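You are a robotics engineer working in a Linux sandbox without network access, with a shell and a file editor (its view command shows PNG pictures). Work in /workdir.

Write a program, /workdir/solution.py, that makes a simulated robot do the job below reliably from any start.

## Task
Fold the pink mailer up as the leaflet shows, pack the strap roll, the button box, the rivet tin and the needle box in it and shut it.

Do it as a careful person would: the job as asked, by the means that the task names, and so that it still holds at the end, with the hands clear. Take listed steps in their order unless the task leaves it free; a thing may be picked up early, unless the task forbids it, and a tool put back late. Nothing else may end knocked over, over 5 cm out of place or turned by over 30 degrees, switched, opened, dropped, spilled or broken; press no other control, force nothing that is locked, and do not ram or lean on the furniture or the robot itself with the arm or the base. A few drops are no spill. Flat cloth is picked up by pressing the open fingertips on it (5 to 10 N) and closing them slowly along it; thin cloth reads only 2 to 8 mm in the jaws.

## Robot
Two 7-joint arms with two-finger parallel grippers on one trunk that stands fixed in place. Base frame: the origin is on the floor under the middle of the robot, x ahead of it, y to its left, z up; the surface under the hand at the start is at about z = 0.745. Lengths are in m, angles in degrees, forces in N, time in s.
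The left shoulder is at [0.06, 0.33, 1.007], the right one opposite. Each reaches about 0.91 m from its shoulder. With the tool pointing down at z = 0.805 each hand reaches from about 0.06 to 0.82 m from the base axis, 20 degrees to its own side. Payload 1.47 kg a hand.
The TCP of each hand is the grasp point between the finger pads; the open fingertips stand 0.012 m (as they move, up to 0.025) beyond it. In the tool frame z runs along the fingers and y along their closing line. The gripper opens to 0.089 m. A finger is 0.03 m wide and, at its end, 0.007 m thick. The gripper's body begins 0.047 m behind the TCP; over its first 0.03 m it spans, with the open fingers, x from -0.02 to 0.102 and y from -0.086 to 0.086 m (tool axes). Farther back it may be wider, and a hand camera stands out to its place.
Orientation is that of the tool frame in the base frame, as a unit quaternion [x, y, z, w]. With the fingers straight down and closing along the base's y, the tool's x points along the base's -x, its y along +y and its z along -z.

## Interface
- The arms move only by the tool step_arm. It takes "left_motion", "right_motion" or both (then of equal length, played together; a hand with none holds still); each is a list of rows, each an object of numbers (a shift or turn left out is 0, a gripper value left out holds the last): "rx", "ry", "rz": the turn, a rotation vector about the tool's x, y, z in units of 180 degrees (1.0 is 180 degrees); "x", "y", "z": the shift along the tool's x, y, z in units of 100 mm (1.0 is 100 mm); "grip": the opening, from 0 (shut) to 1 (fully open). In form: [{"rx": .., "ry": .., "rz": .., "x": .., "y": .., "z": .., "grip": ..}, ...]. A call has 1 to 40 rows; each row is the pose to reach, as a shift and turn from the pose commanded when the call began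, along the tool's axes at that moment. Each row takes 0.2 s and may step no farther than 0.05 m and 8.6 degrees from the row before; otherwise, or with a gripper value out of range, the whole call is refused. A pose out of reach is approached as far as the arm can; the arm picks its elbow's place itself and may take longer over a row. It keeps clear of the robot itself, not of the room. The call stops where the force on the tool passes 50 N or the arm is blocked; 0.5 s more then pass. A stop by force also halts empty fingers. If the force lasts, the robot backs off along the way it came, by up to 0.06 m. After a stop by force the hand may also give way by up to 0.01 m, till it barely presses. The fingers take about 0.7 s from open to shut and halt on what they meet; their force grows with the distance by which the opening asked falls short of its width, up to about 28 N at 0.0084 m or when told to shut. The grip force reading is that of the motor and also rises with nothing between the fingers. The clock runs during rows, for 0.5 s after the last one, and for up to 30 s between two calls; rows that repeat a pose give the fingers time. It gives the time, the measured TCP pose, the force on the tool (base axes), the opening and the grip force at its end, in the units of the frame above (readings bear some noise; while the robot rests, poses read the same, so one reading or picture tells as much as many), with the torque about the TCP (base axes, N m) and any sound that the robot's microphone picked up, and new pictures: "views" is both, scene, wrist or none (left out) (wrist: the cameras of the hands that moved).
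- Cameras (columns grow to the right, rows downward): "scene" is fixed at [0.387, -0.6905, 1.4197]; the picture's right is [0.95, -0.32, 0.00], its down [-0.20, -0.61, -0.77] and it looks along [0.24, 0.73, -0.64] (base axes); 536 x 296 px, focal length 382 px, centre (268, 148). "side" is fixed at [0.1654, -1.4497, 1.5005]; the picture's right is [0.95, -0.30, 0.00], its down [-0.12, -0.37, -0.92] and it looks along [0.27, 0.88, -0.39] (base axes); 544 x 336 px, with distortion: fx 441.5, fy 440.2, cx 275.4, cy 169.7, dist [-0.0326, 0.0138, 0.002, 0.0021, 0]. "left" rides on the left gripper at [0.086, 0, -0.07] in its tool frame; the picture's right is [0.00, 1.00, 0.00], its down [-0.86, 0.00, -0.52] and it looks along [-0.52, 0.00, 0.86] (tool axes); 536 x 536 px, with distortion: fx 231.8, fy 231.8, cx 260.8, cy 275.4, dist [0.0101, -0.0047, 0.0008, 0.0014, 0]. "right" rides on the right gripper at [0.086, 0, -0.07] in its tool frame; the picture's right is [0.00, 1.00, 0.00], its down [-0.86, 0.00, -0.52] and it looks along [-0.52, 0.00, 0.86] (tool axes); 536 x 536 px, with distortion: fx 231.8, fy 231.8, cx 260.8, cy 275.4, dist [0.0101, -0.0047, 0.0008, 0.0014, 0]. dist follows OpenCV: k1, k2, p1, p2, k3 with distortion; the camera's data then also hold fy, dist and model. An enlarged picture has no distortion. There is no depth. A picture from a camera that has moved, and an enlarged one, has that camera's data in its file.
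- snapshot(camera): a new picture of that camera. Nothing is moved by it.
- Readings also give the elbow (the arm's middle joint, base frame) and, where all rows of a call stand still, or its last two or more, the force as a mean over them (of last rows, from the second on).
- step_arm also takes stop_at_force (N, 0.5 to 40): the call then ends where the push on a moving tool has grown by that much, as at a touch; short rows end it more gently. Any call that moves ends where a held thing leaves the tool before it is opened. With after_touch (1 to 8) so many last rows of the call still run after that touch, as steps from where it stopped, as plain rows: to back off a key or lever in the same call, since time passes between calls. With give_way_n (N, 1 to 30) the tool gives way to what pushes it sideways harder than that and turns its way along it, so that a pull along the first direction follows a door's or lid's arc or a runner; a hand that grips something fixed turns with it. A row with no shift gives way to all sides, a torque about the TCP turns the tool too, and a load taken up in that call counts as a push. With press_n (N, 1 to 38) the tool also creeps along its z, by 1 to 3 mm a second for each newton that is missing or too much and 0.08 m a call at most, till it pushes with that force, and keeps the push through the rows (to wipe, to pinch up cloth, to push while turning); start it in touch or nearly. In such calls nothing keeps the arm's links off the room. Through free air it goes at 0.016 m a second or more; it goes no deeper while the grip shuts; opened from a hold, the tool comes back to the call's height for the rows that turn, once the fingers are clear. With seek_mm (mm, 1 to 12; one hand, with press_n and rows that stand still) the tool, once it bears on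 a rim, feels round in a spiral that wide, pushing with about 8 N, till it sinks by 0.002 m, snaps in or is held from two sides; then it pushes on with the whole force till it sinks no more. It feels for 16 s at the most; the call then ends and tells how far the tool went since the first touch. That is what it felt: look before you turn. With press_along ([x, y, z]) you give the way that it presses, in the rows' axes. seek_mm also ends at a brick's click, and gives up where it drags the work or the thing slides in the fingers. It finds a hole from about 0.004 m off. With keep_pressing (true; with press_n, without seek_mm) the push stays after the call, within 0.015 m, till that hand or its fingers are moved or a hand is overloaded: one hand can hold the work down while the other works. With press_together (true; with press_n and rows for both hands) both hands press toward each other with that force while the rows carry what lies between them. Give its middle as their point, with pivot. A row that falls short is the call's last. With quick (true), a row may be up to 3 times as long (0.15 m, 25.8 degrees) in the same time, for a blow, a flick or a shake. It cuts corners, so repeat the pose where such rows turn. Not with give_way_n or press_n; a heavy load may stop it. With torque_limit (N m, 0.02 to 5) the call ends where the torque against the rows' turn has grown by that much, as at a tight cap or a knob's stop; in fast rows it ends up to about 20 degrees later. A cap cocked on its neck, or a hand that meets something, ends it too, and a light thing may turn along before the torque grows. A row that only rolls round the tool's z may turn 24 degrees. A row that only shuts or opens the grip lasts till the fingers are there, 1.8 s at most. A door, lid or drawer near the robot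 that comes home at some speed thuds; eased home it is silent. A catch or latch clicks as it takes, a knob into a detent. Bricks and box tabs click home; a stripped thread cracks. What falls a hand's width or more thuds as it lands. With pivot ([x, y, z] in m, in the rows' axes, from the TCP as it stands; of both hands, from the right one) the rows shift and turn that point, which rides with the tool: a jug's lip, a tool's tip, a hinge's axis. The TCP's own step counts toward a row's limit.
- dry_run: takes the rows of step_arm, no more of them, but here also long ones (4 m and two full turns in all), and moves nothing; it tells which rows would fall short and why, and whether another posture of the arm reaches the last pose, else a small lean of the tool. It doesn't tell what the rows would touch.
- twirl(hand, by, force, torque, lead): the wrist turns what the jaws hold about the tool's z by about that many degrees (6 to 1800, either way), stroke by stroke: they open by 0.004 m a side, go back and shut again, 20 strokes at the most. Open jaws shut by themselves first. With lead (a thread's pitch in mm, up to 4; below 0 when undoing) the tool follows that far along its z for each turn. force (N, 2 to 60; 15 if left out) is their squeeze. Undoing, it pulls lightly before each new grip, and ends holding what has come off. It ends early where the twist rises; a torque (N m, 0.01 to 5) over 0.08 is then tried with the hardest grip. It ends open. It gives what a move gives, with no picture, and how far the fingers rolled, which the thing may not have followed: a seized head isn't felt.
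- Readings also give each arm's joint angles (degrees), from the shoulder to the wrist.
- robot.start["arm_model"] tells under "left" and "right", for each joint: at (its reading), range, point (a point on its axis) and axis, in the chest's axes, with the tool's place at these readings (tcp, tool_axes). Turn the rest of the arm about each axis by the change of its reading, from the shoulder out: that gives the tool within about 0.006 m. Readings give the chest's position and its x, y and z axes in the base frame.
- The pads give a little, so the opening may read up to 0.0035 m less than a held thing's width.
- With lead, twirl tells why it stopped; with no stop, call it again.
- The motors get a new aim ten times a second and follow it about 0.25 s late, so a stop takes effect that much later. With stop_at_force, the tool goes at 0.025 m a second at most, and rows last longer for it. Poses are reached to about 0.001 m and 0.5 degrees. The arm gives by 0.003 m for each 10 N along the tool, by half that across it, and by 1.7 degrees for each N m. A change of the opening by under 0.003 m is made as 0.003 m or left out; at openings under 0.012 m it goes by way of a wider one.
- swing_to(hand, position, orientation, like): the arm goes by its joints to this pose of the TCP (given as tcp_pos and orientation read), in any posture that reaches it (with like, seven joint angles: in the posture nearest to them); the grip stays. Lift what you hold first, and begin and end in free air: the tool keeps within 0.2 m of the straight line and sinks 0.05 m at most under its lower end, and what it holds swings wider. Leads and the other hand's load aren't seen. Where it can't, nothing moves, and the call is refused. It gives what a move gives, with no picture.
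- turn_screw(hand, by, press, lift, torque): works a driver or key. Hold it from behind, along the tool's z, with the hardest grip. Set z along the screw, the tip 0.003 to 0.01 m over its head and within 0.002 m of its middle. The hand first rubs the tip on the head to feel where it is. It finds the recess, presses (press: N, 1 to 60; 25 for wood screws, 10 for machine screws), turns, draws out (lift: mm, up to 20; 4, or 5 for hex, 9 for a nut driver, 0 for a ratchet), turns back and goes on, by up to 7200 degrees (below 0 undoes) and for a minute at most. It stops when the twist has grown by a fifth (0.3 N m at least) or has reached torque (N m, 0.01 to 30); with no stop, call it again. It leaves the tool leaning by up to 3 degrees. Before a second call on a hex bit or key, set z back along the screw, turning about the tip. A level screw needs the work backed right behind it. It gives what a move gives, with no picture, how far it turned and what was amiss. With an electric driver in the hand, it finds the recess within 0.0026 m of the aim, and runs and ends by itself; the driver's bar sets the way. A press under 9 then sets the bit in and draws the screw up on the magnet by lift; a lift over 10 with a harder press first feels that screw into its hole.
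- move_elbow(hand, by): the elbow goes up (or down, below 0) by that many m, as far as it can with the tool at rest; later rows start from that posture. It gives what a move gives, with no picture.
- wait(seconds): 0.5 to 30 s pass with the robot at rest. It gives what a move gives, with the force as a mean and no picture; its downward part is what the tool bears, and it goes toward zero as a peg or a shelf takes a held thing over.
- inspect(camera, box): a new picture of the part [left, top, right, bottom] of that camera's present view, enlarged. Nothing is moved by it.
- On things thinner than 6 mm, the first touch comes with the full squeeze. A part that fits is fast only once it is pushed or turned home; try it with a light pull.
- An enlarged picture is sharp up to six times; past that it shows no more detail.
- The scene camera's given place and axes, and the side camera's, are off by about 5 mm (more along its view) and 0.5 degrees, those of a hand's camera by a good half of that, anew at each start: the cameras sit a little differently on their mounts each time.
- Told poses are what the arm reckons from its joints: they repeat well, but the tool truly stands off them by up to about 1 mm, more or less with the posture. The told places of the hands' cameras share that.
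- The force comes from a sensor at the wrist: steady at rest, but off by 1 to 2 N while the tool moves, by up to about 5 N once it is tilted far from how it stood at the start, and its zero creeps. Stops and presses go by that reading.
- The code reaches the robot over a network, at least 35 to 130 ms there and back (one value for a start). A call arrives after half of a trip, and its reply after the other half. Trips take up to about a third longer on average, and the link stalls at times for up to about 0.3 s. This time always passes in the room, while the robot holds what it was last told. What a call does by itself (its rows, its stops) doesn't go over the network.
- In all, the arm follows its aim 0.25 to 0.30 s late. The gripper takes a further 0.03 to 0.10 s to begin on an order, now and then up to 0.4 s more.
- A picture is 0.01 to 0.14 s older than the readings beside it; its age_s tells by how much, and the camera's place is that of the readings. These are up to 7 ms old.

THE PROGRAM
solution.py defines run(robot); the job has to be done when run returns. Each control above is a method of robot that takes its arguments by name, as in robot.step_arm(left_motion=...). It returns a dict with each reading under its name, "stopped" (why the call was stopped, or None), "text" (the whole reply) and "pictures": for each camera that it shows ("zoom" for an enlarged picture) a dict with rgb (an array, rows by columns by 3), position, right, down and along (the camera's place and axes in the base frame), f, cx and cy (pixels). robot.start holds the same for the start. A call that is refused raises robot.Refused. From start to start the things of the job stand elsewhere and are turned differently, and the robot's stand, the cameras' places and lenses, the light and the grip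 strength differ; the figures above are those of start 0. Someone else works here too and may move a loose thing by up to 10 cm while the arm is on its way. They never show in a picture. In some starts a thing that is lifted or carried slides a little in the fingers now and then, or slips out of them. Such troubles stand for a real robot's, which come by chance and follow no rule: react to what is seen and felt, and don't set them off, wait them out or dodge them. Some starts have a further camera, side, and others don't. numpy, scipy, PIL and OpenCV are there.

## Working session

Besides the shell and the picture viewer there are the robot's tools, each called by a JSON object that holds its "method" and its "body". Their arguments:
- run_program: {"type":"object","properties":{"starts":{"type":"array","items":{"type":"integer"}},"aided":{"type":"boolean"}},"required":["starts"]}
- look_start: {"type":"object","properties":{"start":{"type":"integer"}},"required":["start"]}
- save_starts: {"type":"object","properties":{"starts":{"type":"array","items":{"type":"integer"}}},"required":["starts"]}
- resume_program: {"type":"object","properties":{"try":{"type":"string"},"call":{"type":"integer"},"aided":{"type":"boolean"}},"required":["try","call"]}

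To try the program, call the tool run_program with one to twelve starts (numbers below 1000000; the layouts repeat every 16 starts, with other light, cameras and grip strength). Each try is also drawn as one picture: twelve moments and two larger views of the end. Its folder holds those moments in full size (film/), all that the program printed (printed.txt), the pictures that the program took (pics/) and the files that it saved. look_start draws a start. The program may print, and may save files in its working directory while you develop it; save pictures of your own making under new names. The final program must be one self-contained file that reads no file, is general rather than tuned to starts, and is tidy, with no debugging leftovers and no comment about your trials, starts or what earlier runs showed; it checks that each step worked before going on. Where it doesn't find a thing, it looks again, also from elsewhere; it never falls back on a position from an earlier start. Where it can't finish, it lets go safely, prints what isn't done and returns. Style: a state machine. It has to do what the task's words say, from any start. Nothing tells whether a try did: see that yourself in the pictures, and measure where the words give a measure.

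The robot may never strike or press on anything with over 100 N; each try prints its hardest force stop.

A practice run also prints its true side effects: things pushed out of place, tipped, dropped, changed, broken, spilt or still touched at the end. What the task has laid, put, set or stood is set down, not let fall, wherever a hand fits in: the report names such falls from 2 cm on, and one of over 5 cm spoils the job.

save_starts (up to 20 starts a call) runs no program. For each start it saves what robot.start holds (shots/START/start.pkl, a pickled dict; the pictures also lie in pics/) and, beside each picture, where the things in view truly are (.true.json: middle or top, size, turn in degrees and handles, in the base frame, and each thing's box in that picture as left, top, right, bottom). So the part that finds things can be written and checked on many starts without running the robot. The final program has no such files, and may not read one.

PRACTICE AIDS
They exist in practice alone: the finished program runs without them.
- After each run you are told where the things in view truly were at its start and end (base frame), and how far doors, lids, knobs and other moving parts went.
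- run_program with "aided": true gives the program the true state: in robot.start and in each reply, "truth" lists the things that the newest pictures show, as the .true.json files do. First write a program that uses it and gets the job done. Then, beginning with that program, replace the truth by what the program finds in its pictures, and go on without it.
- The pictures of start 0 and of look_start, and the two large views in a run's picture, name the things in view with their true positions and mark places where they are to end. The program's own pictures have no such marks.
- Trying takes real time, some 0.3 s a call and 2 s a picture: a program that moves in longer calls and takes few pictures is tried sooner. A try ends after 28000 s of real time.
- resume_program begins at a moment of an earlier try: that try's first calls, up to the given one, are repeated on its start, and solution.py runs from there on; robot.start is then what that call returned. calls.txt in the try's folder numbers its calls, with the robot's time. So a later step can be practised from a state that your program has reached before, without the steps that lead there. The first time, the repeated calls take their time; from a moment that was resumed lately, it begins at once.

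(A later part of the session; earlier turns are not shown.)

```bash
cd /workdir/dev; cat rig.py job1.py
```

```text
import re

import numpy as np
import cv2
from scipy.optimize import least_squares
from scipy.spatial.transform import Rotation

# Lengths are in mm and angles in degrees unless a name says otherwise.
HANDS = {1: "left", -1: "right"}
DOWN = np.diag([-1.0, 1.0, -1.0])       # fingers down, closing along v, camera towards the robot
HALF_TURN = np.diag([-1.0, -1.0, 1.0])
UP = np.array([0.0, 0.0, 1.0])
JAW = 88.8
TABLE = 745.0
CARD = 3.0
ELBOW_UP = [20, 0, 0, 120, 0, 65, -140]  # joint angles of an easy posture over the table


def sin(a):
    return np.sin(np.radians(a))


def cos(a):
    return np.cos(np.radians(a))


def turn(axis, a):
    return Rotation.from_euler(axis, a, degrees=True).as_matrix()


def span(a, b, step):
    """Evenly spaced values after a, up to and including b."""
    return np.linspace(a, b, int(np.ceil(abs(b - a) / step - 1e-6)) + 1)[1:]


def tip_length(width):
    """How far the fingertips stand beyond the TCP at this opening."""
    return np.interp(width / JAW, [0, .1, .2, .35, .5, .62, .75, .88, 1], [24.1, 24.8, 25.1, 24.9, 23.7, 22.1, 19.6, 16.4, 12.3])


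class Pose:
    """TCP place and axes in the base frame, and the opening."""

    def __init__(self, p, R, width):
        self.p, self.R, self.width = np.array(p, float), R, float(width)

    def shifted(self, d, width=None):
        return Pose(self.p + d, self.R, self.width if width is None else width)

    def toward(self, other, t):
        rotvec = Rotation.from_matrix(self.R.T @ other.R).as_rotvec()
        return Pose(self.p + t * (other.p - self.p), self.R @ Rotation.from_rotvec(t * rotvec).as_matrix(),
                    self.width + t * (other.width - self.width))

    def angle_to(self, other):
        return np.degrees(Rotation.from_matrix(self.R.T @ other.R).magnitude())


class Frame:
    """The mailer's floor: u towards the lid, v to the left, z up from the table."""

    def __init__(self, x, y, yaw, z=TABLE):
        self.origin, self.yaw, self.R = np.array([x, y, z], float), yaw, turn("z", yaw)

    def point(self, p, side=1):
        return self.origin + (np.asarray(p, float) * [1, side, 1]) @ self.R.T

    def local(self, p, side=1):
        return ((np.asarray(p, float) - self.origin) @ self.R) * [1, side, 1]

    def pose(self, side, tip, R, width, pad=0, across=0):
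        """Pose that puts a fingertip point at tip; written for the left hand, mirrored for the right.

        pad is +1 or -1 for the end of that finger's pad and 0 for the point between the two."""
        mirror = np.diag([1.0, side, 1.0])
        tcp = np.asarray(tip, float) - R @ [across, pad * width / 2, tip_length(width)]
        return Pose(self.point(tcp, side), self.R @ mirror @ R @ mirror, width)


class Trouble(Exception):
    """A step did not turn out as it should."""


class Rig:
    """Turns lists of poses into step_arm rows and keeps track of what was commanded."""

    def __init__(self, robot):
        self.robot = robot
        self.reply = robot.start
        self.aim = {s: self.measured(s) for s in HANDS}
        self.unsure = {s: False for s in HANDS}
        self.clicks = 0
        self.carrier = None         # the hand that carries an item
        self.shoulder = 1000 * np.add(robot.start["arm_model"]["left"]["point"][0], robot.start["chest position"])

    def read(self, side, name):
        return np.array(self.reply[HANDS[side] + "_" + name], float)

    def measured(self, side):
        return Pose(1000 * self.read(side, "tcp_pos"), Rotation.from_quat(self.read(side, "orientation")).as_matrix(),
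                    1000 * self.read(side, "width"))

    def force(self, side):
        return self.read(side, "contact_force")

    def resync(self, side):
        now = self.measured(side)
        self.aim[side] = Pose(now.p, now.R, self.aim[side].width)

    def dense(self, side, waypoints, step, swing):
        poses, last = [], self.aim[side]
        for goal in waypoints:
            count = max(1, np.linalg.norm(goal.p - last.p) / step, last.angle_to(goal) / swing)
            poses += [last.toward(goal, t) for t in span(0, 1, 1 / np.ceil(count))]
            last = goal
        return poses

    def rows(self, side, poses):
        start, rows = self.aim[side], []
        for pose in poses:
            shift = start.R.T @ (pose.p - start.p) / 100
            rotvec = Rotation.from_matrix(start.R.T @ pose.R).as_rotvec() / np.pi
            values = [*shift, *rotvec, np.clip(pose.width / JAW, 0, 1)]
            rows.append(dict(zip(("x", "y", "z", "rx", "ry", "rz", "grip"), map(float, values))))
        return rows

    def call(self, chunk, options):
        """One step_arm call; tells what kept it from its last row, if anything."""
        self.reply = self.robot.step_arm(**{HANDS[s] + "_motion": self.rows(s, poses) for s, poses in chunk.items()}, **options)
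        self.clicks += self.reply["text"].count("click")
        short = self.reply["stopped"] or " ".join(line for line in self.reply["text"].split("\n") if "out of reach" in line)
        for s, poses in chunk.items():
            self.aim[s] = poses[-1]
            if short or "press_n" in options:
                self.resync(s)
                self.unsure[s] = True
            elif self.unsure[s] and np.linalg.norm(self.force(s)) < 1.5:
                self.resync(s)
                self.unsure[s] = False
        if short and "stop_at_force" not in options and "left the" not in short: print("   SHORT", short[:170], [self.read(s, "joint angles").round() for s in HANDS], [self.force(s) for s in HANDS])  # dbg
        return short

    def raise_elbow(self, side):
        """Raises an elbow that has sagged to either side, since a wall may stand close by."""
        shoulder = self.shoulder * [1, side, 1]
        way = (self.aim[side].p - 260 * self.aim[side].R[:, 2] - shoulder)[:2]
        if abs(np.linalg.det([way / np.linalg.norm(way), (1000 * self.read(side, "elbow") - shoulder)[:2]])) > 35:
            self.reply = self.robot.move_elbow(hand=HANDS[side], by=.3)

    def swing(self, side, pose, like=ELBOW_UP):
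        self.reply = self.robot.swing_to(hand=HANDS[side], position=(pose.p / 1000).tolist(),
                                         orientation=Rotation.from_matrix(pose.R).as_quat().tolist(), like=like)
        self.resync(side)

    def unwind(self, side):
        """In free air, undoes the twist that a shoulder gathers while its upper arm stands upright."""
        self.raise_elbow(side)
        joints = self.read(side, "joint angles").tolist()
        if abs(joints[2]) > 45:
            self.swing(side, self.aim[side], [joints[0] + joints[2], 0, 0, *joints[3:]])

    def plan(self, paths, step, swing):
        todo = {s: self.dense(s, way, step, swing) for s, way in paths.items()}
        length = max(map(len, todo.values()))
        return {s: poses + poses[-1:] * (length - len(poses)) for s, poses in todo.items()}, length

    def move(self, paths, step=45, swing=8.3, slack=6, **options):
        """Plays {side: waypoints}. With stop_at_force it tells whether something was touched."""
        if swing > 8.6:
            options["quick"] = True
        for _ in range(12):
            todo, length = self.plan(paths, step, swing)
            done = 40
            short = self.call({s: poses[:done] for s, poses in todo.items()}, options)
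            if "as much as was asked" in short:
                return True
            if "passed its limit" in short or "blocked" in short:
                raise Trouble("a hand ran into something")
            if "left the tool" in short:
                if self.carrier in paths:
                    raise Trouble("the item slipped out of the jaws")
                done = int(re.search(r"row (\d+)", short).group(1)) - 1
            if done >= length:
                if short and any(np.linalg.norm(self.aim[s].p - poses[-1].p) > slack or self.aim[s].angle_to(poses[-1]) > 1.5 * slack
                                 for s, poses in todo.items()):
                    raise Trouble("a pose is out of reach")
                return False
            paths = {s: poses[done:] for s, poses in todo.items()}
        raise Trouble("a move kept being stopped")

    def go(self, side, *waypoints, **options):
        return self.move({side: waypoints}, **options)

    def travel(self, paths):
        """A brisk move through free air, with the elbows up."""
        for s in paths:
            self.raise_elbow(s)
        self.move(paths, step=60, swing=18, slack=25)

    def press(self, side, direction, newtons, waypoints, **options):
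        along = [float(x) for x in self.aim[side].R.T @ direction]
        self.go(side, *waypoints, press_n=newtons, press_along=along, slack=np.inf, **options)

    def wait(self, seconds):
        self.reply = self.robot.wait(seconds=seconds)


# ---------------------------------------------------------------- hand poses
# All are written for the left hand; s is +1 for it and -1 for the right, e is -1 at the front wall and +1 at the back.

WALLS = {-1: "front", 1: "back"}


def leaning(lean=0, tilt=0, roll=0):
    """Fingers down, with the wrist leant outwards and tilted towards the robot, after a roll of the camera inwards."""
    return turn("y", -tilt) @ turn("x", -lean) @ turn("z", roll) @ DOWN


def floor_presser(box, s, z):
    return box.pose(s, [42, -9, z + 3.3], leaning(28, roll=180), 0)


def wall_lifter(box, s, wall, gap=0, rise=0):
    """The near pad of the open jaws against the front wall's edge."""
    v, lean, width = (np.interp(wall, [45, 88], ends) for ends in ([28, 45], [0, 25], [76, 30]))
    return box.pose(s, [-61.5 - 62.5 * cos(wall) - CARD / 2 * sin(wall) - gap, v, 62.5 * sin(wall) + rise], leaning(lean, 3.5, 90), width, 1)


def wall_grip(box, s, wall=88, width=0, reach=35):
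    """Jaws from above on the front wall."""
    return box.pose(s, [-61.5 - reach * cos(wall), 45, CARD / 2 + reach * sin(wall)], leaning(25, 90 - wall, 90), width)


def ear_grip(box, s, wall, ear, width=0, under=True):
    """Jaws slantwise on the corner of the back wall's ear; when open, the lower pad lies against it."""
    up_wall, off_wall = np.array([cos(wall), 0, sin(wall)]), np.array([-sin(wall), 0, cos(wall)])
    outward = np.array([0, 1.0, 0])
    along, normal = cos(ear) * outward + sin(ear) * off_wall, cos(ear) * off_wall - sin(ear) * outward
    z = -(cos(35) * along + sin(35) * up_wall)
    R = np.column_stack([np.cross(normal, z), normal, z])
    offset = max(width - CARD, 0) / 2 if under else 0
    return box.pose(s, np.array([61.5, 95, CARD / 2]) + 34 * (up_wall + along) + offset * normal, R, width)


def wall_folder(box, s, wall, width=0):
    """The grip that swings the back wall; the ear is bent so that the hand stays clear of table and card."""
    return ear_grip(box, s, wall, np.interp(wall, [0, 30, 90, 145], [50, 35, 10, -22]), width)


def ear_pusher(box, s, e, wall, ear, gap=0):
    """Shut fingers, reaching in from the side under the lid's wing, against the outside of an ear."""
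    R = turn("z", np.interp(ear, [40, 150], [0, 30 if e > 0 else 0])) @ leaning(58, 0, 180)
    normal, along = np.array([e * cos(ear), sin(ear), 0]), np.array([-e * sin(ear), cos(ear), 0])
    off = np.abs(normal @ R[:, :2]) @ [15, 7] + CARD / 2 + gap
    hinge = np.array([e * (62.5 + 27 * cos(wall)), 95, 27])
    return box.pose(s, hinge + np.interp(ear, [0, 90, 168], [32, 36, 38 if e > 0 else 31]) * along + off * normal, R, 0)


def wing_pusher(box, s, wall, gap=0, v=112):
    """Shut fingers, reaching in from the side, against the back of the upright lid's wing."""
    return box.pose(s, [61.5 + 142 * cos(wall) + 17 + gap, v, 142 * sin(wall)], leaning(58, 0, 180), 0)


def side_chain(outer, top, inner, reach):
    """Place (v, z) on the outside of a side flap, that far along its inner wall."""
    way = lambda a: np.array([cos(a), sin(a)])
    return [98, CARD / 2] + 63 * way(outer) + 7 * way(outer + top) + reach * way(outer + top + inner) + CARD / 2 * way(outer + top + inner - 90)


def side_finger(box, s, v, z, lean, width):
    """The inner pad's end at (v, z), near the front wall; the higher it works, the more it tilts its camera off the lid."""
    tilt = np.interp(v, [140, 190], [12, 0])
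    return box.pose(s, [-31, v, z + 15 * sin(tilt)], leaning(lean, tilt, 180), width, 1)


def side_scoop(box, s, edge, lean, depth, width=0):
    """The back of the inner finger under the side flap's edge, with its tip that much beyond it."""
    v, z = edge - depth * np.array([sin(lean), cos(lean)]) + (7 + depth / 8) * np.array([cos(lean), -sin(lean)])
    return side_finger(box, s, v, z, lean, width)


def side_roller(box, s, outer, top, inner, reach, lean=20, width=52):
    """The inner fingertip on the outside of the inner wall: first its back corner touches, then its pad."""
    back = np.interp(outer + top + inner + lean, [165, 185], [7, 0])
    return side_finger(box, s, *side_chain(outer, top, inner, reach) + back * np.array([cos(lean), -sin(lean)]), lean, width)


def side_lifter(box, s, outer):
    """The scoop under the edge of a side flap that stands at this angle."""
    return side_scoop(box, s, side_chain(outer, 7, 7, 60), np.interp(outer, [20, 60], [35, 22]), 26, np.interp(outer, [25, 60], [0, 52]))


def side_rise(box, s, start):
    return [side_lifter(box, s, a) for a in span(start, 58, 5)] + [side_roller(box, s, a, 8, 8, 36) for a in (62, 66, 70, 74, 78, 82, 86, 90)]


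def side_presser(box, s, z):
    """Shut fingers over the top of a rolled side wall."""
    return box.pose(s, [-31, 94.5, z + 3], leaning(0, 12, 180), 0)


def item_grip(item, spot, s, rise=0, gap=None):
    """Jaws round an item that stands at this spot, with the fingertips just clear of the ground; shut on it if no gap is given."""
    R = leaning(item.lean * s * np.sign(item.place[1]), item.tilt, item.roll)
    z = 2.5 + np.abs(R[2, :2]) @ [15, item.width / 2 + 7] + rise
    pose = spot.pose(s, [0, 0, z], R, min(item.width + (gap or 0), JAW))
    return Pose(pose.p, pose.R, 0) if gap is None else pose


def lid_chain(lid, tuck, along_lid, along_tuck=None):
    """Point on the outside of the lid, or of its tuck flap, and the outward normal there."""
    way = lambda a: np.array([-sin(a), 0, cos(a)])
    normal = way(lid - 90 if along_tuck is None else lid + tuck - 90)
    return [62.3, 0, 64.5] + along_lid * way(lid) + (along_tuck or 0) * way(lid + tuck) + CARD / 2 * normal, normal


def wing_folder(box, s, wing, gap=0):
    """Jaws from the side: the near fingertip sweeps the wing round while the far finger backs the upright lid."""
    R = leaning(70, 0, 90)
    way, normal = np.array([-sin(wing), cos(wing), 0]), np.array([cos(wing), sin(wing), 0])
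    reach, give = np.interp(wing, [110, 155], [45, 35]), np.interp(wing, [0, 20, 105, 135], [0, 5, 5, 0])
    tip = [63.5, 87, 113] + reach * way + (np.abs(normal @ R[:, :2]) @ [15, 3.5] + CARD / 2 + gap - give) * normal + [3.5, 0, 0]
    return box.pose(s, tip, R, max(65 + np.interp(wing, [95, 125], [6, 0]) - tip[0], 14 if wing < 90 else 0), 1)


def tuck_grip(box, s, lid, tuck, width=0, v=58):
    """Level jaws from the side on the tuck flap, with the camera towards its crease."""
    point, normal = lid_chain(lid, tuck, 120, 28)
    R = np.column_stack([np.cross(normal, [0, -1, 0]), normal, [0, -1, 0]])
    return box.pose(s, point - CARD / 2 * normal + [0, v, 0], R, width)


def box_backer(box, s, gap=0):
    """Shut fingers behind the middle of the back wall."""
    return box.pose(s, [74.5 + gap, 5, 40], leaning(35, -25, 180), 0)


def tuck_driver(box, s, lid, tuck, tilt=0, width=80, gap=0):
    """Open jaws astride the lid's front crease, with the near fingertip on the outside of the tuck flap."""
    point, normal = lid_chain(lid, tuck, 120, 31)
    R = leaning(0, tilt, 90)
    return box.pose(s, point + gap * normal - np.interp(lid + tuck - tilt, [80, 100], [7, 0]) * R[:, 1], R, width, 1)


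def lid_presser(box, s, lid, reach, tilt, width, gap=0):
    """The same jaws with the far fingertip on top of the lid."""
    point, normal = lid_chain(lid, 0, reach)
    return box.pose(s, point + gap * normal, leaning(0, tilt, 90), width, -1)


def roll_of(s, pose):
    """How far the camera is rolled inwards, within the range that the wrist can turn through."""
    return (np.degrees(np.arctan2(-s * pose.R[1, 0], -pose.R[0, 0])) + 60) % 360 - 60


def unwound(s, start, goal):
    """Poses from one downward pose to another that roll the way the wrist can."""
    rolls = [roll_of(s, pose) for pose in (start, goal)]
    a, b = [Pose(pose.p, turn("z", -s * roll) @ pose.R, pose.width) for pose, roll in zip((start, goal), rolls)]
    steps = [(t, a.toward(b, t)) for t in span(0, 1, 1 / (1 + abs(rolls[1] - rolls[0]) // 60))]
    return [Pose(pose.p, turn("z", s * np.interp(t, [0, 1], rolls)) @ pose.R, pose.width) for t, pose in steps]


def upright(pose):
    """The nearest orientation with the fingers straight down."""
    axis = np.cross(pose.R[:, 2], -UP)
    return Rotation.from_rotvec(axis / (np.linalg.norm(axis) + 1e-9) * np.arccos(np.clip(-pose.R[2, 2], -1, 1))).as_matrix() @ pose.R
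```

```bash
cd /workdir/dev; cat job2.py
```

```text
# ---------------------------------------------------------------- the job

STEPS = {"survey": "finding the flat mailer", "front_wall": "raising the front wall", "place": "creasing the front wall",
         "back_wall": "raising the back wall", "ears": "turning the ears in", "sides": "rolling the side walls over",
         "pack": "packing", "check_contents": "checking the contents", "wings": "folding the lid's wings",
         "tuck": "folding the tuck flap", "shut": "shutting the lid"}
TRIES = 4


class Job:
    """Each state is a method that returns the name of the next one, or raises Trouble."""

    def __init__(self, robot):
        self.robot, self.rig = robot, Rig(robot)
        self.model, self.tables = {}, {}            # the mailer and the cameras as last seen; the table's colour in each camera
        self.loose, self.doubtful = [], []          # creases fitted at every look, and those that a step has just worked on
        self.goal, self.worker = None, 1            # where to fold, and the hand that does the one-sided steps
        self.holder, self.held = None, None         # the hand on the front wall, and where it holds the mailer
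        self.rolled, self.winged = [], []           # the sides whose walls and wings are done
        self.spots, self.packed = {}, []            # where the items were last seen, and which of them are in
        self.item, self.taken = None, None          # the item at hand, and where it was picked up
        self.pending, self.troubles = None, []

    @property
    def box(self):
        return Frame(self.model["x"], self.model["y"], self.model["yaw"])

    # ---- looking

    def view(self, s, hide=()):
        hand = HANDS[s]
        picture = self.robot.snapshot(camera=hand)["pictures"][hand]
        other = arm_balls(self.rig.measured(-s), 1000 * self.rig.read(-s, "elbow")) + list(hide)
        view = View(hand, picture, self.rig.measured(s), self.tables.get(hand), other).mount(self.model)
        self.tables[hand] = view.table
        return view

    def look(self, *sides):
        """Brings the model up to date; searches about if the mailer is not where or how it was expected."""
        things = [(self.box.point([*ITEMS[name].place, 12]), max(ITEMS[name].size) / 2 + 6) for name in self.packed]
        things += [(self.rig.aim[self.rig.carrier].p - 25 * UP, 45)] if self.rig.carrier else []
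        views, place = [self.view(s, things) for s in sides], ["x", "y", "yaw"]

        def refined(guess):
            return fit(views, fit(views, guess, place, (8, 4)), place + self.loose, (6, 4, 3, 2, 1.5))
        model = refined(self.model)
        if self.doubtful:
            other = refined(scan(views, self.model, self.doubtful))
            self.say("doubt %s %.0f %.0f" % ([(n, round(model[n]), round(other[n])) for n in self.doubtful], cost(views, model), cost(views, other)))  # dbg
            model = other if cost(views, other) < .8 * cost(views, model) else model
        if mismatch(views, model) > .12:
            guesses = [{**self.model, "x": self.model["x"] + dx, "y": self.model["y"] + dy} for dx in (-70, 0, 70) for dy in (-70, 0, 70)]
            guesses = [fit(views, guess, place, (24, 24, 16, 16, 8, 8)) for guess in guesses]
            other = refined(min(guesses, key=lambda guess: mismatch(views, guess)))
            model = other if mismatch(views, other) < .7 * mismatch(views, model) else model
        self.seen(views, model)  # dbg
        if mismatch(views, model) > .25:
            raise Trouble("the mailer does not look as it should")
        self.model, self.doubtful = model, []
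        return views

    def expect(self, angles):
        """Notes the angles at which creases should end; the next look tests them."""
        self.model.update(angles)
        self.loose += [name for name in angles if name not in self.loose]
        self.doubtful += [name for name in angles if name not in self.doubtful]

    def fix(self, angles):
        """Notes the angles of creases that can't move any more."""
        self.model.update(angles)
        self.loose = [name for name in self.loose if name not in angles]
        self.doubtful = [name for name in self.doubtful if name not in angles]

    def inside(self, spot):
        return spot is not None and np.all(np.abs(self.box.local(spot.origin)[:2]) < [60, 88])

    # ---- getting about

    def hover(self, s, u, v, z, width, roll):
        return self.box.pose(s, [u, v, z], leaning(roll=roll), width)

    def lookout(self, s):
        return self.hover(s, -55, 175, 135, 40, 165)

    def aside(self, s):
        return self.box.pose(s, [-20, 215, 110], leaning(45, 0, 180), 0)

    def gate(self, s, pose):
        """This pose, moved to the free space beside the box through which a hand passes between box and tray."""
        return Pose(self.box.point([-50, 235, 135], s), pose.R, pose.width)

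    def fly(self, s, *poses):
        """A brisk move through downward poses."""
        self.rig.travel({s: [step for a, b in zip((self.rig.aim[s], *poses), poses) for step in unwound(s, a, b)]})

    def park(self, s):
        """Brings a hand to its lookout, round the lid."""
        if np.linalg.norm(self.rig.aim[s].p - self.lookout(s).p) > 15:
            self.fly(s, self.gate(s, self.rig.aim[s]), self.gate(s, self.lookout(s)), self.lookout(s))

    def spread(self, x, y, z):
        """Both hands look down from either side of a place, with the arms in an easy posture."""
        poses = {s: Frame(x, y, 0).pose(s, [0, 150, z], leaning(roll=15), JAW) for s in HANDS}
        for s in sorted(HANDS, key=lambda s: -s * y):
            self.rig.swing(s, poses[s].shifted([0, 60 * s, 50]))
        self.rig.travel({s: [pose] * 2 for s, pose in poses.items()})

    # ---- holding the mailer

    def pinched(self, s):
        """Whether there is one layer of card between the pads."""
        return 1.5 < self.rig.measured(s).width < 5.5

    def hold(self, s, lookout=None):
        """One hand pinches the front wall from above, while the other watches from its lookout."""
        rig, lookout = self.rig, lookout or self.lookout(-s)
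        if self.holder == s and self.pinched(s):
            rig.travel({-s: [lookout] * 2})
        else:
            self.release()
            above = wall_grip(self.box, s, 88, 40, 110)
            rig.travel({s: [self.hover(s, -70, 180, 140, 40, 90), above, above], -s: [lookout]})
            self.look(-s)
            wall = self.model["front"]
            rig.go(s, wall_grip(self.box, s, wall, 40, 85), wall_grip(self.box, s, wall, 40))
            self.pinch_front(s, wall)
        self.look(-s)

    def pinch_front(self, s, wall):
        self.rig.go(s, *[wall_grip(self.box, s, wall, width) for width in (22, 12, 0, 0)])
        if not self.pinched(s):
            raise Trouble("the front wall is not between the pads")
        self.holder, self.held = s, self.box
        self.model["front"] = 88
        self.rig.go(s, wall_grip(self.held, s))

    def release(self):
        """Eases the front wall to where it stands by itself, and lets go of it."""
        s, self.holder = self.holder, None
        if s:
            rest = self.model["front"] = 88 if self.rolled else 80
            self.rig.go(s, *[wall_grip(self.held, s, rest, width) for width in (0, 34, 34)], wall_grip(self.held, s, rest, 34, 110))

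    # ---- finding the blank and raising its front wall

    def survey(self):
        for x in (None, 460, 560, 380):
            if x:
                self.spread(x, 0, 280)
            self.tables = {}
            views = [self.view(s) for s in HANDS]
            found = find_blank(views)
            if found:
                break
        else:
            raise Trouble("the flat mailer is not in sight")
        self.model = fit(views, found, ["x", "y", "yaw"], (8, 4, 4))
        self.spread(self.model["x"] + 25, self.model["y"], 200)
        near = self.look(*HANDS)
        views += near
        self.model = calibrate(views if mismatch(views, self.model) < .06 else near, self.model)
        self.seen(near, self.model)  # dbg
        views = [view.mount(self.model) for view in views]
        self.spots = {name: find_item(views, item)[0] for name, item in ITEMS.items()}
        edge = find_table_edge(views)
        self.goal = work_place(self.model, edge, find_tray_rims(views, edge))
        self.say("goal %s %s" % (self.goal.origin, edge))  # dbg
        self.worker = 1 if self.goal.origin[1] > 45 else -1
        self.expect({"front": 0})
        return "front_wall"

    def front_wall(self):
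        """Raises the front wall while the other hand holds the floor down, and takes it in the jaws."""
        rig, s = self.rig, -self.worker
        if self.model["front"] > 60:
            return "place"
        rig.travel({-s: [self.hover(-s, 45, 170, 170, 0, a) for a in (60, 120)] + [floor_presser(self.box, -s, 110)] * 2,
                    s: [self.hover(s, -100, 110, 130, 76, 70)]})
        self.look(s)
        rig.move({s: [wall_lifter(self.box, s, 0, 8, rise) for rise in (70, 30, 6)], -s: [floor_presser(self.box, -s, z) for z in (80, 40, 9)]})
        level = self.feel_table(s)
        self.press_floor(-s)
        for lifts in range(5):
            if self.model["front"] > 14:
                break
            if lifts:
                rig.go(s, *[wall_lifter(self.box, s, 0, 8, rise) for rise in (30, 6, level)])
            self.lift_edge(s, level)
            self.look(s)
        box, wall = self.box, self.model["front"]
        if wall <= 14:
            raise Trouble("the front wall keeps slipping off the finger")

        def lifter(angle, gap=0):
            return wall_lifter(box, s, angle, gap, -np.interp(angle, [wall, wall + 15, 88], [min(16, 62.5 * sin(wall) - 3), 16, 26]))
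        self.expect({"front": 88})
        rig.go(s, wall_lifter(box, s, wall, 9, 25), lifter(wall, 9), lifter(wall), *map(lifter, span(wall, 88, 6)))
        self.pinch_front(s, 88)
        rig.go(-s, rig.aim[-s].shifted(12 * UP), rig.aim[-s].shifted(90 * UP - 60 * s * box.R[:, 1]))
        self.look(-s)
        return "place"

    def feel_table(self, s):
        """Sets the near fingertip on the table before the front wall's edge; tells how much higher than reckoned that is."""
        rig = self.rig
        idle = rig.force(s)[2]
        for depth in (2, 3.5, 5):
            rig.go(s, *[wall_lifter(self.box, s, 0, 8, -depth)] * 2, step=3)
            if rig.force(s)[2] - idle > 1.5:
                break
        level = rig.measured(s).p[2] - wall_lifter(self.box, s, 0).p[2]
        self.say("level %.1f" % level)  # dbg
        if level > 1.6:
            raise Trouble("the finger did not reach the table beside the front wall")
        rig.go(s, wall_lifter(self.box, s, 0, 8, level))
        return level

    def press_floor(self, s):
        """One hand presses the floor down with shut fingers, and draws it towards the robot so that a push from there won't shift it."""
        rig, wanted = self.rig, self.box.R @ [5.5, 0, 27]
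        if not rig.go(s, floor_presser(self.box, s, -4), step=3, stop_at_force=3):
            raise Trouble("the floor was not felt")
        for give in (.5, .4, .4, .4):
            missing = wanted - rig.force(s)
            if np.linalg.norm(missing) > 1.5:
                rig.go(s, rig.aim[s].shifted(-give * missing - .2 * missing[2] * self.box.R[:, 0]), step=3)

    def lift_edge(self, s, level):
        """Presses a pad on the cut edge of the front wall and carries that edge up by friction, so that the crease begins to set."""
        rig, box, wall = self.rig, self.box, 0
        inward, sideways = box.R[:, 0], box.R[:, 1]
        rig.press(s, inward, 11.5, [wall_lifter(box, s, 0, gap, level) for gap in (4, *[2] * 8)])
        self.say("edge " + str(((rig.aim[s].p - wall_lifter(box, s, 0).p) @ box.R).round(1)) + str((rig.force(s) @ box.R).round(1)))  # dbg
        if -rig.force(s) @ inward < 5:
            raise Trouble("the front wall's edge was not felt")
        self.expect({"front": 15})
        for angles in ([1, 3, 5, 7.5, 10], [12.5, 15, 17.5, 20, 23, 26], [30, 34, 38, 42, 46, 50]):
            if np.linalg.norm(rig.force(s)) > 3:
                drift = .5 * (rig.force(s) @ sideways) * sideways
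                offset = rig.aim[s].p + drift - wall_lifter(box, s, wall).p
                middle, wall = (wall + angles[-1]) / 2, angles[-1]
                rig.press(s, cos(middle) * inward - sin(middle) * UP, 11.5, [wall_lifter(box, s, a).shifted(offset) for a in angles])
        rig.go(s, rig.aim[s].shifted(-45 * inward), self.hover(s, -100, 70, 110, 76, 90))

    def place(self):
        """Draws the blank by its front wall to where it is to be folded, and bends that wall far past upright."""
        rig, s = self.rig, -self.worker
        self.hold(s, self.hover(-s, 40, 200, 150, 0, 170))
        rig.move({s: [wall_grip(self.goal, s)], -s: [self.goal.pose(-s, [40, 230, 150], leaning(roll=170), 40)]}, step=20, swing=5)
        self.held = self.goal
        self.model.update(x=self.goal.origin[0], y=self.goal.origin[1], yaw=self.goal.yaw)
        rig.go(s, *[wall_grip(self.held, s, a) for a in span(88, 134, 6)], slack=12)
        rig.wait(4)
        rig.go(s, *[wall_grip(self.held, s, a) for a in span(134, 88, 8)])
        if not self.pinched(s):
            raise Trouble("the front wall slipped out of the jaws")
        return "back_wall"

    # ---- the back wall and the ears

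    def back_wall(self):
        """Takes a back ear in the jaws and folds the wall far past upright by it."""
        rig, s = self.rig, self.worker
        if self.model.get("back", 0) > 72:
            return "ears"
        self.hold(-s, self.hover(s, 40, 170, 120, 40, 160))
        box, wall = self.box, max(self.model.get("back", 0), 0)
        self.take_ear(s, wall)
        self.expect({"back": 88, **{f"{hand} {end} ear": 0 for hand in HANDS.values() for end in WALLS.values()}})
        rig.go(s, *[wall_folder(box, s, a) for a in span(wall, max(wall + 6, 60), 6)])
        self.release()
        rig.travel({-s: [self.hover(-s, -60, 260, 150, 40, 90), self.hover(-s, -55, 270, 150, 40, 165)]})
        rig.unwind(-s)
        rig.go(s, *[wall_folder(box, s, a) for a in span(max(wall + 6, 60), 149, 6)], slack=12)
        self.say("over " + str(rig.read(s, "joint angles")))  # dbg
        rig.wait(25)
        rig.go(s, *[ear_grip(box, s, a, np.interp(a, [88, 116, 145], [0, -2, -22])) for a in span(149, 92, 7)], ear_grip(box, s, 92, 0, 30, under=False))
        rig.go(s, rig.aim[s].shifted(-70 * rig.aim[s].R[:, 2]))
        rig.travel({s: [rig.aim[s].shifted(box.R @ [0, 50 * s, 10]), self.hover(s, -55, 250, 150, 40, 165)]})
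        rig.unwind(s)
        rig.travel({hand: [self.lookout(hand)] for hand in HANDS})
        self.look(*HANDS)
        if self.model["back"] <= 72:
            raise Trouble("the back wall is not up")
        return "ears"

    def take_ear(self, s, wall):
        """Slips a finger under the back ear; while that lies flat, the holder tips the blank to lift it off the table."""
< truncated lines 291-378 >
...   self.say("rolled")  # dbg

    def seat_tabs(self, s):
        """Squeezes the double wall low down and drags its inner side to the floor, then presses on its top, till the tabs click."""
        rig, box, clicks = self.rig, self.box, self.rig.clicks
        for _ in range(5):
            rig.go(s, *[side_finger(box, s, 99.5 - width, 15, 0, width) for width in (26, 22, 18, 14)], *[side_finger(box, s, 94.5, 15, 0, 0)] * 3)
            self.say("squeezed w %.1f" % rig.measured(s).width)  # dbg
            if rig.measured(s).width > 13:
                rig.go(s, *[side_finger(box, s, 75, z, 0, 28) for z in (8, 8, 15)])
                continue
            rig.go(s, side_finger(box, s, 94.5, 5, 0, 0), step=1.5)
            self.say("dragged")  # dbg
            rig.go(s, *[side_finger(box, s, 78, z, 0, 34) for z in (14, 85)], *[side_presser(box, s, z) for z in (85, 85, 70, 65, 62)])
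            rig.press(s, -UP, 27, [side_presser(box, s, 62)] * 8)
            self.say("pressed")  # dbg
            if rig.clicks > clicks:
                return
            rig.go(s, side_presser(box, s, 85), *[side_finger(box, s, 60, z, 0, 46) for z in (85, 85, 25)])
        raise Trouble("the tabs of a side wall do not click in")

    # ---- packing

    def pack(self):
        self.item = next((name for name in ITEMS if name not in self.packed), None)
        return "fetch" if self.item else "check_contents"

    def peek(self):
        """A picture of the inside of the box."""
        s = self.worker
        for hand in HANDS:
            self.park(hand)
        self.fly(s, self.hover(s, -40, 150, 140, 0, 90), self.hover(s, -15, 60, 140, 0, 90))
        view = self.view(s)
        self.fly(s, self.hover(s, -40, 150, 140, 0, 90), self.lookout(s))
        return view

    def search(self, name):
        """Looks for an item from several places over both sides of the table, then in the box."""
        for u, v, roll in ((60, 300, 45), (-60, 230, 90), (160, 330, 100), (-40, 260, 0)):
            for s in HANDS:
                self.fly(s, self.gate(s, self.rig.aim[s]), self.hover(s, u, v, 200, JAW, roll))
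            spot, error = find_item([self.view(s) for s in HANDS], ITEMS[name])
            if error < 4.5:
                return spot
        return find_item([self.peek()], ITEMS[name], TABLE + CARD)[0]

    def fetch(self):
        """Comes down on an item, looking again on the way, and lifts it."""
        rig, name, item = self.rig, self.item, ITEMS[self.item]
        spot = self.spots.pop(name, None) or self.search(name)
        if not spot:
            raise Trouble(f"the {name} is not in sight")
        if self.inside(spot):
            self.packed.append(name)
            return "pack"
        s = 1 if self.box.local(spot.origin)[1] > 0 else -1
        self.park(-s)
        route = [self.gate(s, rig.aim[s])] if self.box.local(rig.aim[s].p, s)[1] < 230 else []
        for rise in (120, 55, 55, 55):
            yaw = s * 40 if item.round else s * ((s * spot.yaw + item.roll - 20) % 180 + 20 - item.roll)
            aimed = Frame(*spot.origin[:2], yaw, TRAY)
            self.fly(s, *route, item_grip(item, aimed, s, rise, 20))
            spot, error = find_item([self.view(s)], item)
            self.say("item %s %s e %.1f" % (name, spot and (spot.origin.round(1), round(spot.yaw)), error) + str([t["centre"] for t in rig.reply.get("truth", []) if t["name"] == name]))  # dbg
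            if not spot:
                raise Trouble(f"the {name} is no longer where it was")
            route = []
            if np.linalg.norm(spot.origin - aimed.origin) > 25:
                route = [rig.aim[s].shifted((120 - rise) * UP)]
            elif rise < 120 and error < 3:
                break
        spot = self.taken = Frame(*spot.origin[:2], yaw if item.round else yaw + (spot.yaw - yaw + 90) % 180 - 90, TRAY)
        rig.go(s, item_grip(item, spot, s, 24, 20))
        if rig.go(s, item_grip(item, spot, s, 0, 20), step=5, stop_at_force=5) and rig.aim[s].p[2] > item_grip(item, spot, s, 5, 20).p[2]:
            raise Trouble(f"a finger came down on something beside the {name}")
        rig.go(s, *[item_grip(item, spot, s, 0, gap) for gap in (13, 7, 2, None, None)])
        rig.carrier = s
        self.check_grip()
        rig.go(s, item_grip(item, spot, s, 105))
        self.check_grip()
        return "stow"

    def gripped(self):
        return -7 < self.rig.measured(self.rig.carrier).width - ITEMS[self.item].width < 4

    def check_grip(self):
        if not self.gripped():
            raise Trouble(f"the {self.item} is not in the jaws")

    def stow(self):
        """Carries the item round the lid and sets it down on the floor by touch, a little aside if it meets a neighbour."""
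        rig, s, item = self.rig, self.rig.carrier, ITEMS[self.item]

        def spot(du=0, dv=0):
            return Frame(*self.box.point([item.place[0] + du, item.place[1] + dv, 0])[:2], self.box.yaw, TABLE + CARD)
        back = min(12 - item.place[0], 0)
        self.fly(s, self.gate(s, item_grip(item, spot(), s)))
        self.check_grip()
        self.look(-s)
        rig.go(s, item_grip(item, spot(back - 10), s, 100), item_grip(item, spot(back), s, 72))
        if rig.go(s, item_grip(item, spot(back), s, 42), item_grip(item, spot(), s, 26), step=5, stop_at_force=7):
            raise Trouble(f"the {self.item} caught on the way into the box")
        for shift in ((0, 0), (-5, 0), (5, 0), (0, -6), (0, 6), (0, 0)):
            rise = self.lower(spot(*shift))
            if rise < 10:
                break
        self.check_grip()
        self.packed.append(self.item)
        self.let_down(spot(*shift), rise)
        rig.go(s, item_grip(item, spot(back - 10), s, 110, 8))
        self.fly(s, self.gate(s, rig.aim[s]))
        return "pack"

    def lower(self, spot):
        """Lowers the item in the jaws till it touches; tells how high above the spot that is."""
        rig, s, item = self.rig, self.rig.carrier, ITEMS[self.item]
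        rig.go(s, item_grip(item, spot, s, 26))
        rig.go(s, item_grip(item, spot, s, -4), step=4, stop_at_force=3)
        self.say("set down %.1f w %.1f" % (rig.measured(s).p[2] - item_grip(item, spot, s).p[2], rig.measured(s).width))  # dbg
        return max(rig.measured(s).p[2] - item_grip(item, spot, s).p[2], 0)

    def let_down(self, spot, rise):
        """Opens the jaws from an item that stands on something, and lifts them off it."""
        s, item, self.rig.carrier = self.rig.carrier, ITEMS[self.item], None
        self.rig.go(s, *[item_grip(item, spot, s, rise, gap) for gap in (None, 0, 4, 8, 8)], item_grip(item, spot, s, rise + 30, 8))

    def check_contents(self):
        """An item that doesn't show in the box is fetched again if it shows anywhere else."""
        view = self.peek()
        for name, item in ITEMS.items():
            spot, error = find_item([view], item, TABLE + CARD)  # dbg
            self.say("in box %s %s %.1f" % (name, spot and self.box.local(spot.origin).round(1), error) + str([self.box.local(1000 * np.array(t["centre"])).round() for t in self.rig.reply.get("truth", []) if t["name"] == name]))  # dbg
            if not self.inside(find_item([view], item, TABLE + CARD)[0]):
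                spot = self.spots[name] = self.search(name)
                if spot and not self.inside(spot):
                    self.packed.remove(name)
                    raise Trouble(f"the {name} is not in the box")
        for s in HANDS:
            self.park(s)
        self.look(*HANDS)
        return "wings"

    # ---- the lid

    def wings(self):
        """Folds each wing of the lid almost flat on to it, so that it stays square."""
        rig = self.rig
        for s in (self.worker, -self.worker):
            if s not in self.winged:
                self.hold(-s)
                box, name = self.box, HANDS[s] + " wing"
                ready = wing_folder(box, s, 0, 14)
                rig.travel({s: [self.hover(s, -20, 215, 140, 14, 100), ready.shifted(box.R @ [0, 60 * s, 10])]})
                self.expect({name: 93})
                rig.move({s: [ready, *[wing_folder(box, s, a) for a in (*span(0, 90, 10), *span(90, 168, 8))]],
                          -s: [wall_grip(self.held, -s).shifted(-2 * UP)]})
                rig.wait(3)
                self.say("wing over w %.1f" % rig.measured(s).width)  # dbg
                rig.go(s, *[wing_folder(box, s, a, 6) for a in span(168, 90, 13)], wing_folder(box, s, 90, 70))
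                rig.travel({s: [self.hover(s, -20, 215, 140, 40, 100), self.lookout(s)]})
                self.look(s, -s)
                if self.model[name] < 80:
                    raise Trouble("a wing is not folded")
                self.winged.append(s)
                self.fix({name: 93})
        return "tuck"

    def tuck(self):
        """Pinches the tuck flap from the side and rolls it forwards, which creases both it and the lid."""
        rig, s = self.rig, self.worker
        self.release()
        rig.travel({-s: [self.lookout(-s)]})
        self.look(s, -s)
        box, start = self.box, np.array([self.model.get("lid", 0), self.model.get("tuck", 0)])
        bent, rest = np.array([55, 85]), np.array([32, 48])
        rig.travel({s: [self.hover(s, -20, 215, 170, 40, 220), tuck_grip(box, s, *start, 40, 150)]})
        rig.go(s, *[tuck_grip(box, s, *start, width) for width in (40, 22, 12, 0, 0)])
        if not self.pinched(s):
            raise Trouble("the tuck flap is not between the pads")
        self.expect(dict(zip(("lid", "tuck"), rest)))
        rig.go(s, *[tuck_grip(box, s, *start + t * (bent - start)) for t in span(0, 1, .05)])
        rig.wait(3)
        rig.go(s, *[tuck_grip(box, s, *bent + t * (rest - bent)) for t in span(0, 1, .125)], *[tuck_grip(box, s, *rest, 24, v) for v in (58, 58, 150)])
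        rig.travel({s: [self.hover(s, -20, 215, 170, 40, 180), self.lookout(s)]})
        self.look(s, -s)
        if self.model["tuck"] < 25:
            raise Trouble("the tuck flap is not creased")
        return "shut"

    def shut(self):
        """One hand backs the box while the other bends the tuck flap in behind the front wall and presses the lid down."""
        rig, s = self.rig, self.worker
        box, lid, tuck = Frame(*self.box.point([-3, 0, 0])[:2], self.box.yaw), self.model["lid"], self.model["tuck"]
        if lid < 66:
            approach = [tuck_driver(box, s, lid, tuck, gap=gap) for gap in (38, 25, 15, 8, 2)]
            steps = ((40, 52), (48, 56), (53, 70), (55, 88), (57, 109, 3, 74), (63, 111, 10, 62), (70, 107, 20, 50))
            drive = [tuck_driver(box, s, max(angle, min(lid, 55)), *step, gap=-3) for angle, *step in steps]
        else:
            approach, drive = [lid_presser(box, s, lid, 80, 20, 54, gap) for gap in (60, 30, 15, 8, 4)], []
        drive += [lid_presser(box, s, *step) for step in ((75, 80, 20, 54), (80, 85, 16, 58), (86, 88, 13, 58), (95, 90, 13, 58)) if step[0] > lid]
        behind = box_backer(box, -s, 28).shifted(box.R @ [0, -50 * s, 50])
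        rig.travel({-s: [self.hover(-s, 60, 200, 130, 0, 180), behind], s: [self.hover(s, -40, 175, 215, 80, 120), approach[0]]})
        rig.move({-s: [box_backer(box, -s, gap) for gap in (16, 9, 4, 0)], s: approach[1:]})
        self.expect({"lid": 90, "tuck": 90})
        if rig.go(s, *drive, step=4, stop_at_force=22):
            raise Trouble("something is in the lid's way")
        self.say("pressed lid")  # dbg
        rig.wait(10)
        rig.move({s: [lid_presser(box, s, 90, 90, 13, 58, gap) for gap in (5, 15, 80)], -s: [behind]})
        rig.travel({hand: [self.lookout(hand)] for hand in HANDS})
        rig.wait(3)
        self.look(*HANDS)
        if self.model["lid"] < 84:
            raise Trouble("the lid does not stay shut")
        rig.travel({hand: [self.hover(hand, -70, 230, 200, 40, 165)] for hand in HANDS})
        print("The mailer is folded, packed and shut.")
        return "done"

    # ---- setbacks

    def setback(self, state):
        """The state that follows a trouble: each step, and the packing of each item, is tried a few times."""
        if state != "recover":
            self.pending = state if state in STEPS and state != "check_contents" else "pack"
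        self.troubles.append((self.pending, self.item))
        if self.troubles.count(self.troubles[-1]) >= TRIES:
            return "give_up"
        return "survey" if self.pending == "survey" else "recover"

    def recover(self):
        """Lets go of everything and looks afresh."""
        self.let_go()
        self.rig.travel({s: [self.lookout(s)] for s in HANDS})
        self.doubtful = list(self.loose)
        self.look(*HANDS)
        return self.pending

    def let_go(self):
        """Puts back what is carried and draws both hands clear, the holder last."""
        rig = self.rig
        if rig.carrier and self.gripped():
            s, item = rig.carrier, ITEMS[self.item]
            if self.box.local(rig.aim[s].p, s)[1] < 235:
                rig.go(s, rig.aim[s].shifted(self.box.R @ [-12, 0, max(TABLE + 125 - rig.aim[s].p[2], 0)]))
                self.fly(s, self.gate(s, rig.aim[s]))
            self.fly(s, item_grip(item, self.taken, s, 105))
            self.let_down(self.taken, self.lower(self.taken))
            self.spots[self.item] = self.taken
        rig.carrier = None
        for s in sorted(HANDS, key=lambda s: s == self.holder):
            if s == self.holder:
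                self.release()
            self.withdraw(s)

    def withdraw(self, s):
        """Opens a little, backs off along the fingers and goes to free air beside the box."""
        rig, now, free = self.rig, self.rig.measured(s), self.hover(s, -55, 260, 180, 40, 110)
        rig.resync(s)
        opened = now.shifted(0, min(now.width + 12, JAW) if now.width > 1.5 else 0)
        away = np.clip(TABLE + 200 - now.p[2], 0, 75) if now.R[2, 2] < -.5 else 75
        rig.go(s, opened, opened, opened.shifted(-away * now.R[:, 2]), slack=np.inf)
        rig.go(s, Pose(free.p, upright(now), opened.width), slack=np.inf)
        rig.swing(s, free)

    def give_up(self):
        try:
            if self.goal:
                self.let_go()
        except (Trouble, self.robot.Refused) as trouble:
            print(f"The hands could not be drawn clear: {trouble}")
        left = list(STEPS)[list(STEPS).index(self.pending):]
        unpacked = ", ".join(name for name in ITEMS if name not in self.packed)
        print("Not done: " + "; ".join(f"packing the {unpacked}" if step == "pack" and unpacked else STEPS[step] for step in left) + ".")
        return "done"


def run(robot):
    job, state = Job(robot), "survey"
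    while state != "done":
        try:
            state = getattr(job, state)()
        except (Trouble, robot.Refused) as trouble:
            print(f"{state}: {trouble}")
            state = job.setback(state)
```

```bash
cd /workdir/dev; sed -n 288,382p job2.py
```

```text
    def take_ear(self, s, wall):
        """Slips a finger under the back ear; while that lies flat, the holder tips the blank to lift it off the table."""
        rig, box = self.rig, self.box
        outward, under = box.R @ [0, s, 0], box.R @ [sin(wall), 0, -cos(wall)]
        fork, tip = wall_folder(box, s, wall, 56), 1 if wall < 15 else 0

        def holder(share):
            return wall_grip(self.held, -s, np.interp(share * tip, [0, .5, 1], [88, 64, 55])).shifted(38 * share * tip * UP)
        rig.move({s: [fork.shifted(55 * outward + 40 * UP), fork.shifted(52 * outward + 11 * under)], -s: [holder(1)]})
        rig.go(s, fork.shifted(14 * outward + 11 * under), step=12)
        rig.move({s: [fork.shifted(5 * outward + 3 * under), fork], -s: [holder(.5), holder(0)]}, step=8, swing=5)
        rig.go(s, *[wall_folder(box, s, wall, width) for width in (43, 30, 20, 13, 0, 0)])
        if not self.pinched(s):
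            raise Trouble("the ear is not between the pads")

    def open_ears(self, s):
        return [e for e in (1, -1) if self.model.get(f"{HANDS[s]} {WALLS[e]} ear", 0) < 70]

    def ears(self):
        for s in (self.worker, -self.worker):
            ends = self.open_ears(s)
            if ends:
                self.hold(-s)
                self.rig.travel({s: [self.aside(s)]})
                for e in ends:
                    self.turn_ear(s, e)
                self.rig.travel({s: [self.aside(s), self.lookout(s)]})
                self.look(s, -s)
                if self.open_ears(s):
                    raise Trouble("an ear is not turned in")
        return "sides"

    def turn_ear(self, s, e):
        """Pushes an ear almost flat on to its wall, so that it stays square."""
        box, rig, wall = self.box, self.rig, self.model[WALLS[e]]
        name = f"{HANDS[s]} {WALLS[e]} ear"
        begin = min(self.model.get(name, 0), 70)
        ready = ear_pusher(box, s, e, wall, begin, 14)
        rig.travel({s: [ready.shifted(box.R @ [0, 48 * s, 25])]})
        self.expect({name: 88})
        rig.go(s, ready, *[ear_pusher(box, s, e, wall, a) for a in span(begin, 168, 14)])
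        rig.wait(1)
        rig.go(s, *[ear_pusher(box, s, e, wall, a) for a in span(168, 90, 20)], ear_pusher(box, s, e, wall, 90, 70).shifted(25 * UP))

    # ---- the side walls

    def sides(self):
        for s in (-self.worker, self.worker):
            if s not in self.rolled:
                self.hold(-s)
                self.raise_side(s)
                if not self.rolled:
                    self.right_back_wall(s)
                self.roll_side(s)
                self.seat_tabs(s)
                self.rolled.append(s)
                self.fix({f"{HANDS[s]} {name}": 90 for name in ("outer", "top", "inner", "front ear", "back ear")})
                self.rig.go(s, side_presser(self.box, s, 100), self.lookout(s))
                self.look(s, -s)
        self.release()
        return "pack"

    def raise_side(self, s):
        """The holder tips the box up so that a finger gets under the side flap and stands it up."""
        rig, box = self.rig, self.box
        edge, hoisted = np.array([228, 36]), wall_grip(self.held, -s).shifted(47 * UP)
        rig.move({s: [side_scoop(box, s, edge + [8, 50], 35, 0), side_scoop(box, s, edge + [22, -22], 35, 0)], -s: [hoisted]})
        rig.go(s, side_scoop(box, s, edge, 35, 28), step=12)
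        self.expect({f"{HANDS[s]} {name}": angle for name, angle in (("outer", 48), ("top", 0), ("inner", 0))})
        rise = side_rise(box, s, 8)
        rig.move({s: rise + rise[-1:] * 4 + rise[:2:-2] + [side_lifter(box, s, 20)], -s: [hoisted.shifted(-47 * t * UP) for t in span(0, 1, .2)]})

    def right_back_wall(self, s):
        """Turning the ears in leaves the back wall leaning out; a light push on the lid stands it up again."""
        box, wall = self.box, min(self.model["back"], 72) - 2
        self.rig.travel({s: [side_scoop(box, s, [225, 110], 35, 0), wing_pusher(box, s, wall, 16, 190)]})
        self.rig.go(s, wing_pusher(box, s, wall, 16), *[wing_pusher(box, s, a) for a in (*span(wall, 101, 4), 101, 101, 97, 93, 89, 85)],
                    wing_pusher(box, s, 85, 6, 190))
        self.say("righted",1)  # dbg
        self.model["back"] = 86

    def roll_side(self, s):
        """Rolls the flap over the ears: the upper crease is bent first, by a push close to it."""
        rig, box = self.rig, self.box
        rig.travel({s: [side_scoop(box, s, [225, 110], 35, 0), side_lifter(box, s, 20)]})
        rig.go(s, *side_rise(box, s, 20))
        bends = ((16, 12, 34), (28, 12, 28), (42, 12, 22), (56, 12, 18), (70, 14, 18), (84, 16, 18), (100, 18, 18), (104, 22, 18),
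                 (96, 34, 24, 18, 52), (92, 44, 32, 14, 46), (90, 54, 40, 8, 40), (90, 64, 47, 2, 32))
        rig.go(s, *[side_roller(box, s, 90, *bend) for bend in bends], step=8)
        self.say("rolled")  # dbg

    def seat_tabs(self, s):
        """Squeezes the double wall low down and drags its inner side to the floor, then presses on its top, till the tabs click."""
        rig, box, clicks = self.rig, self.box, self.rig.clicks
```

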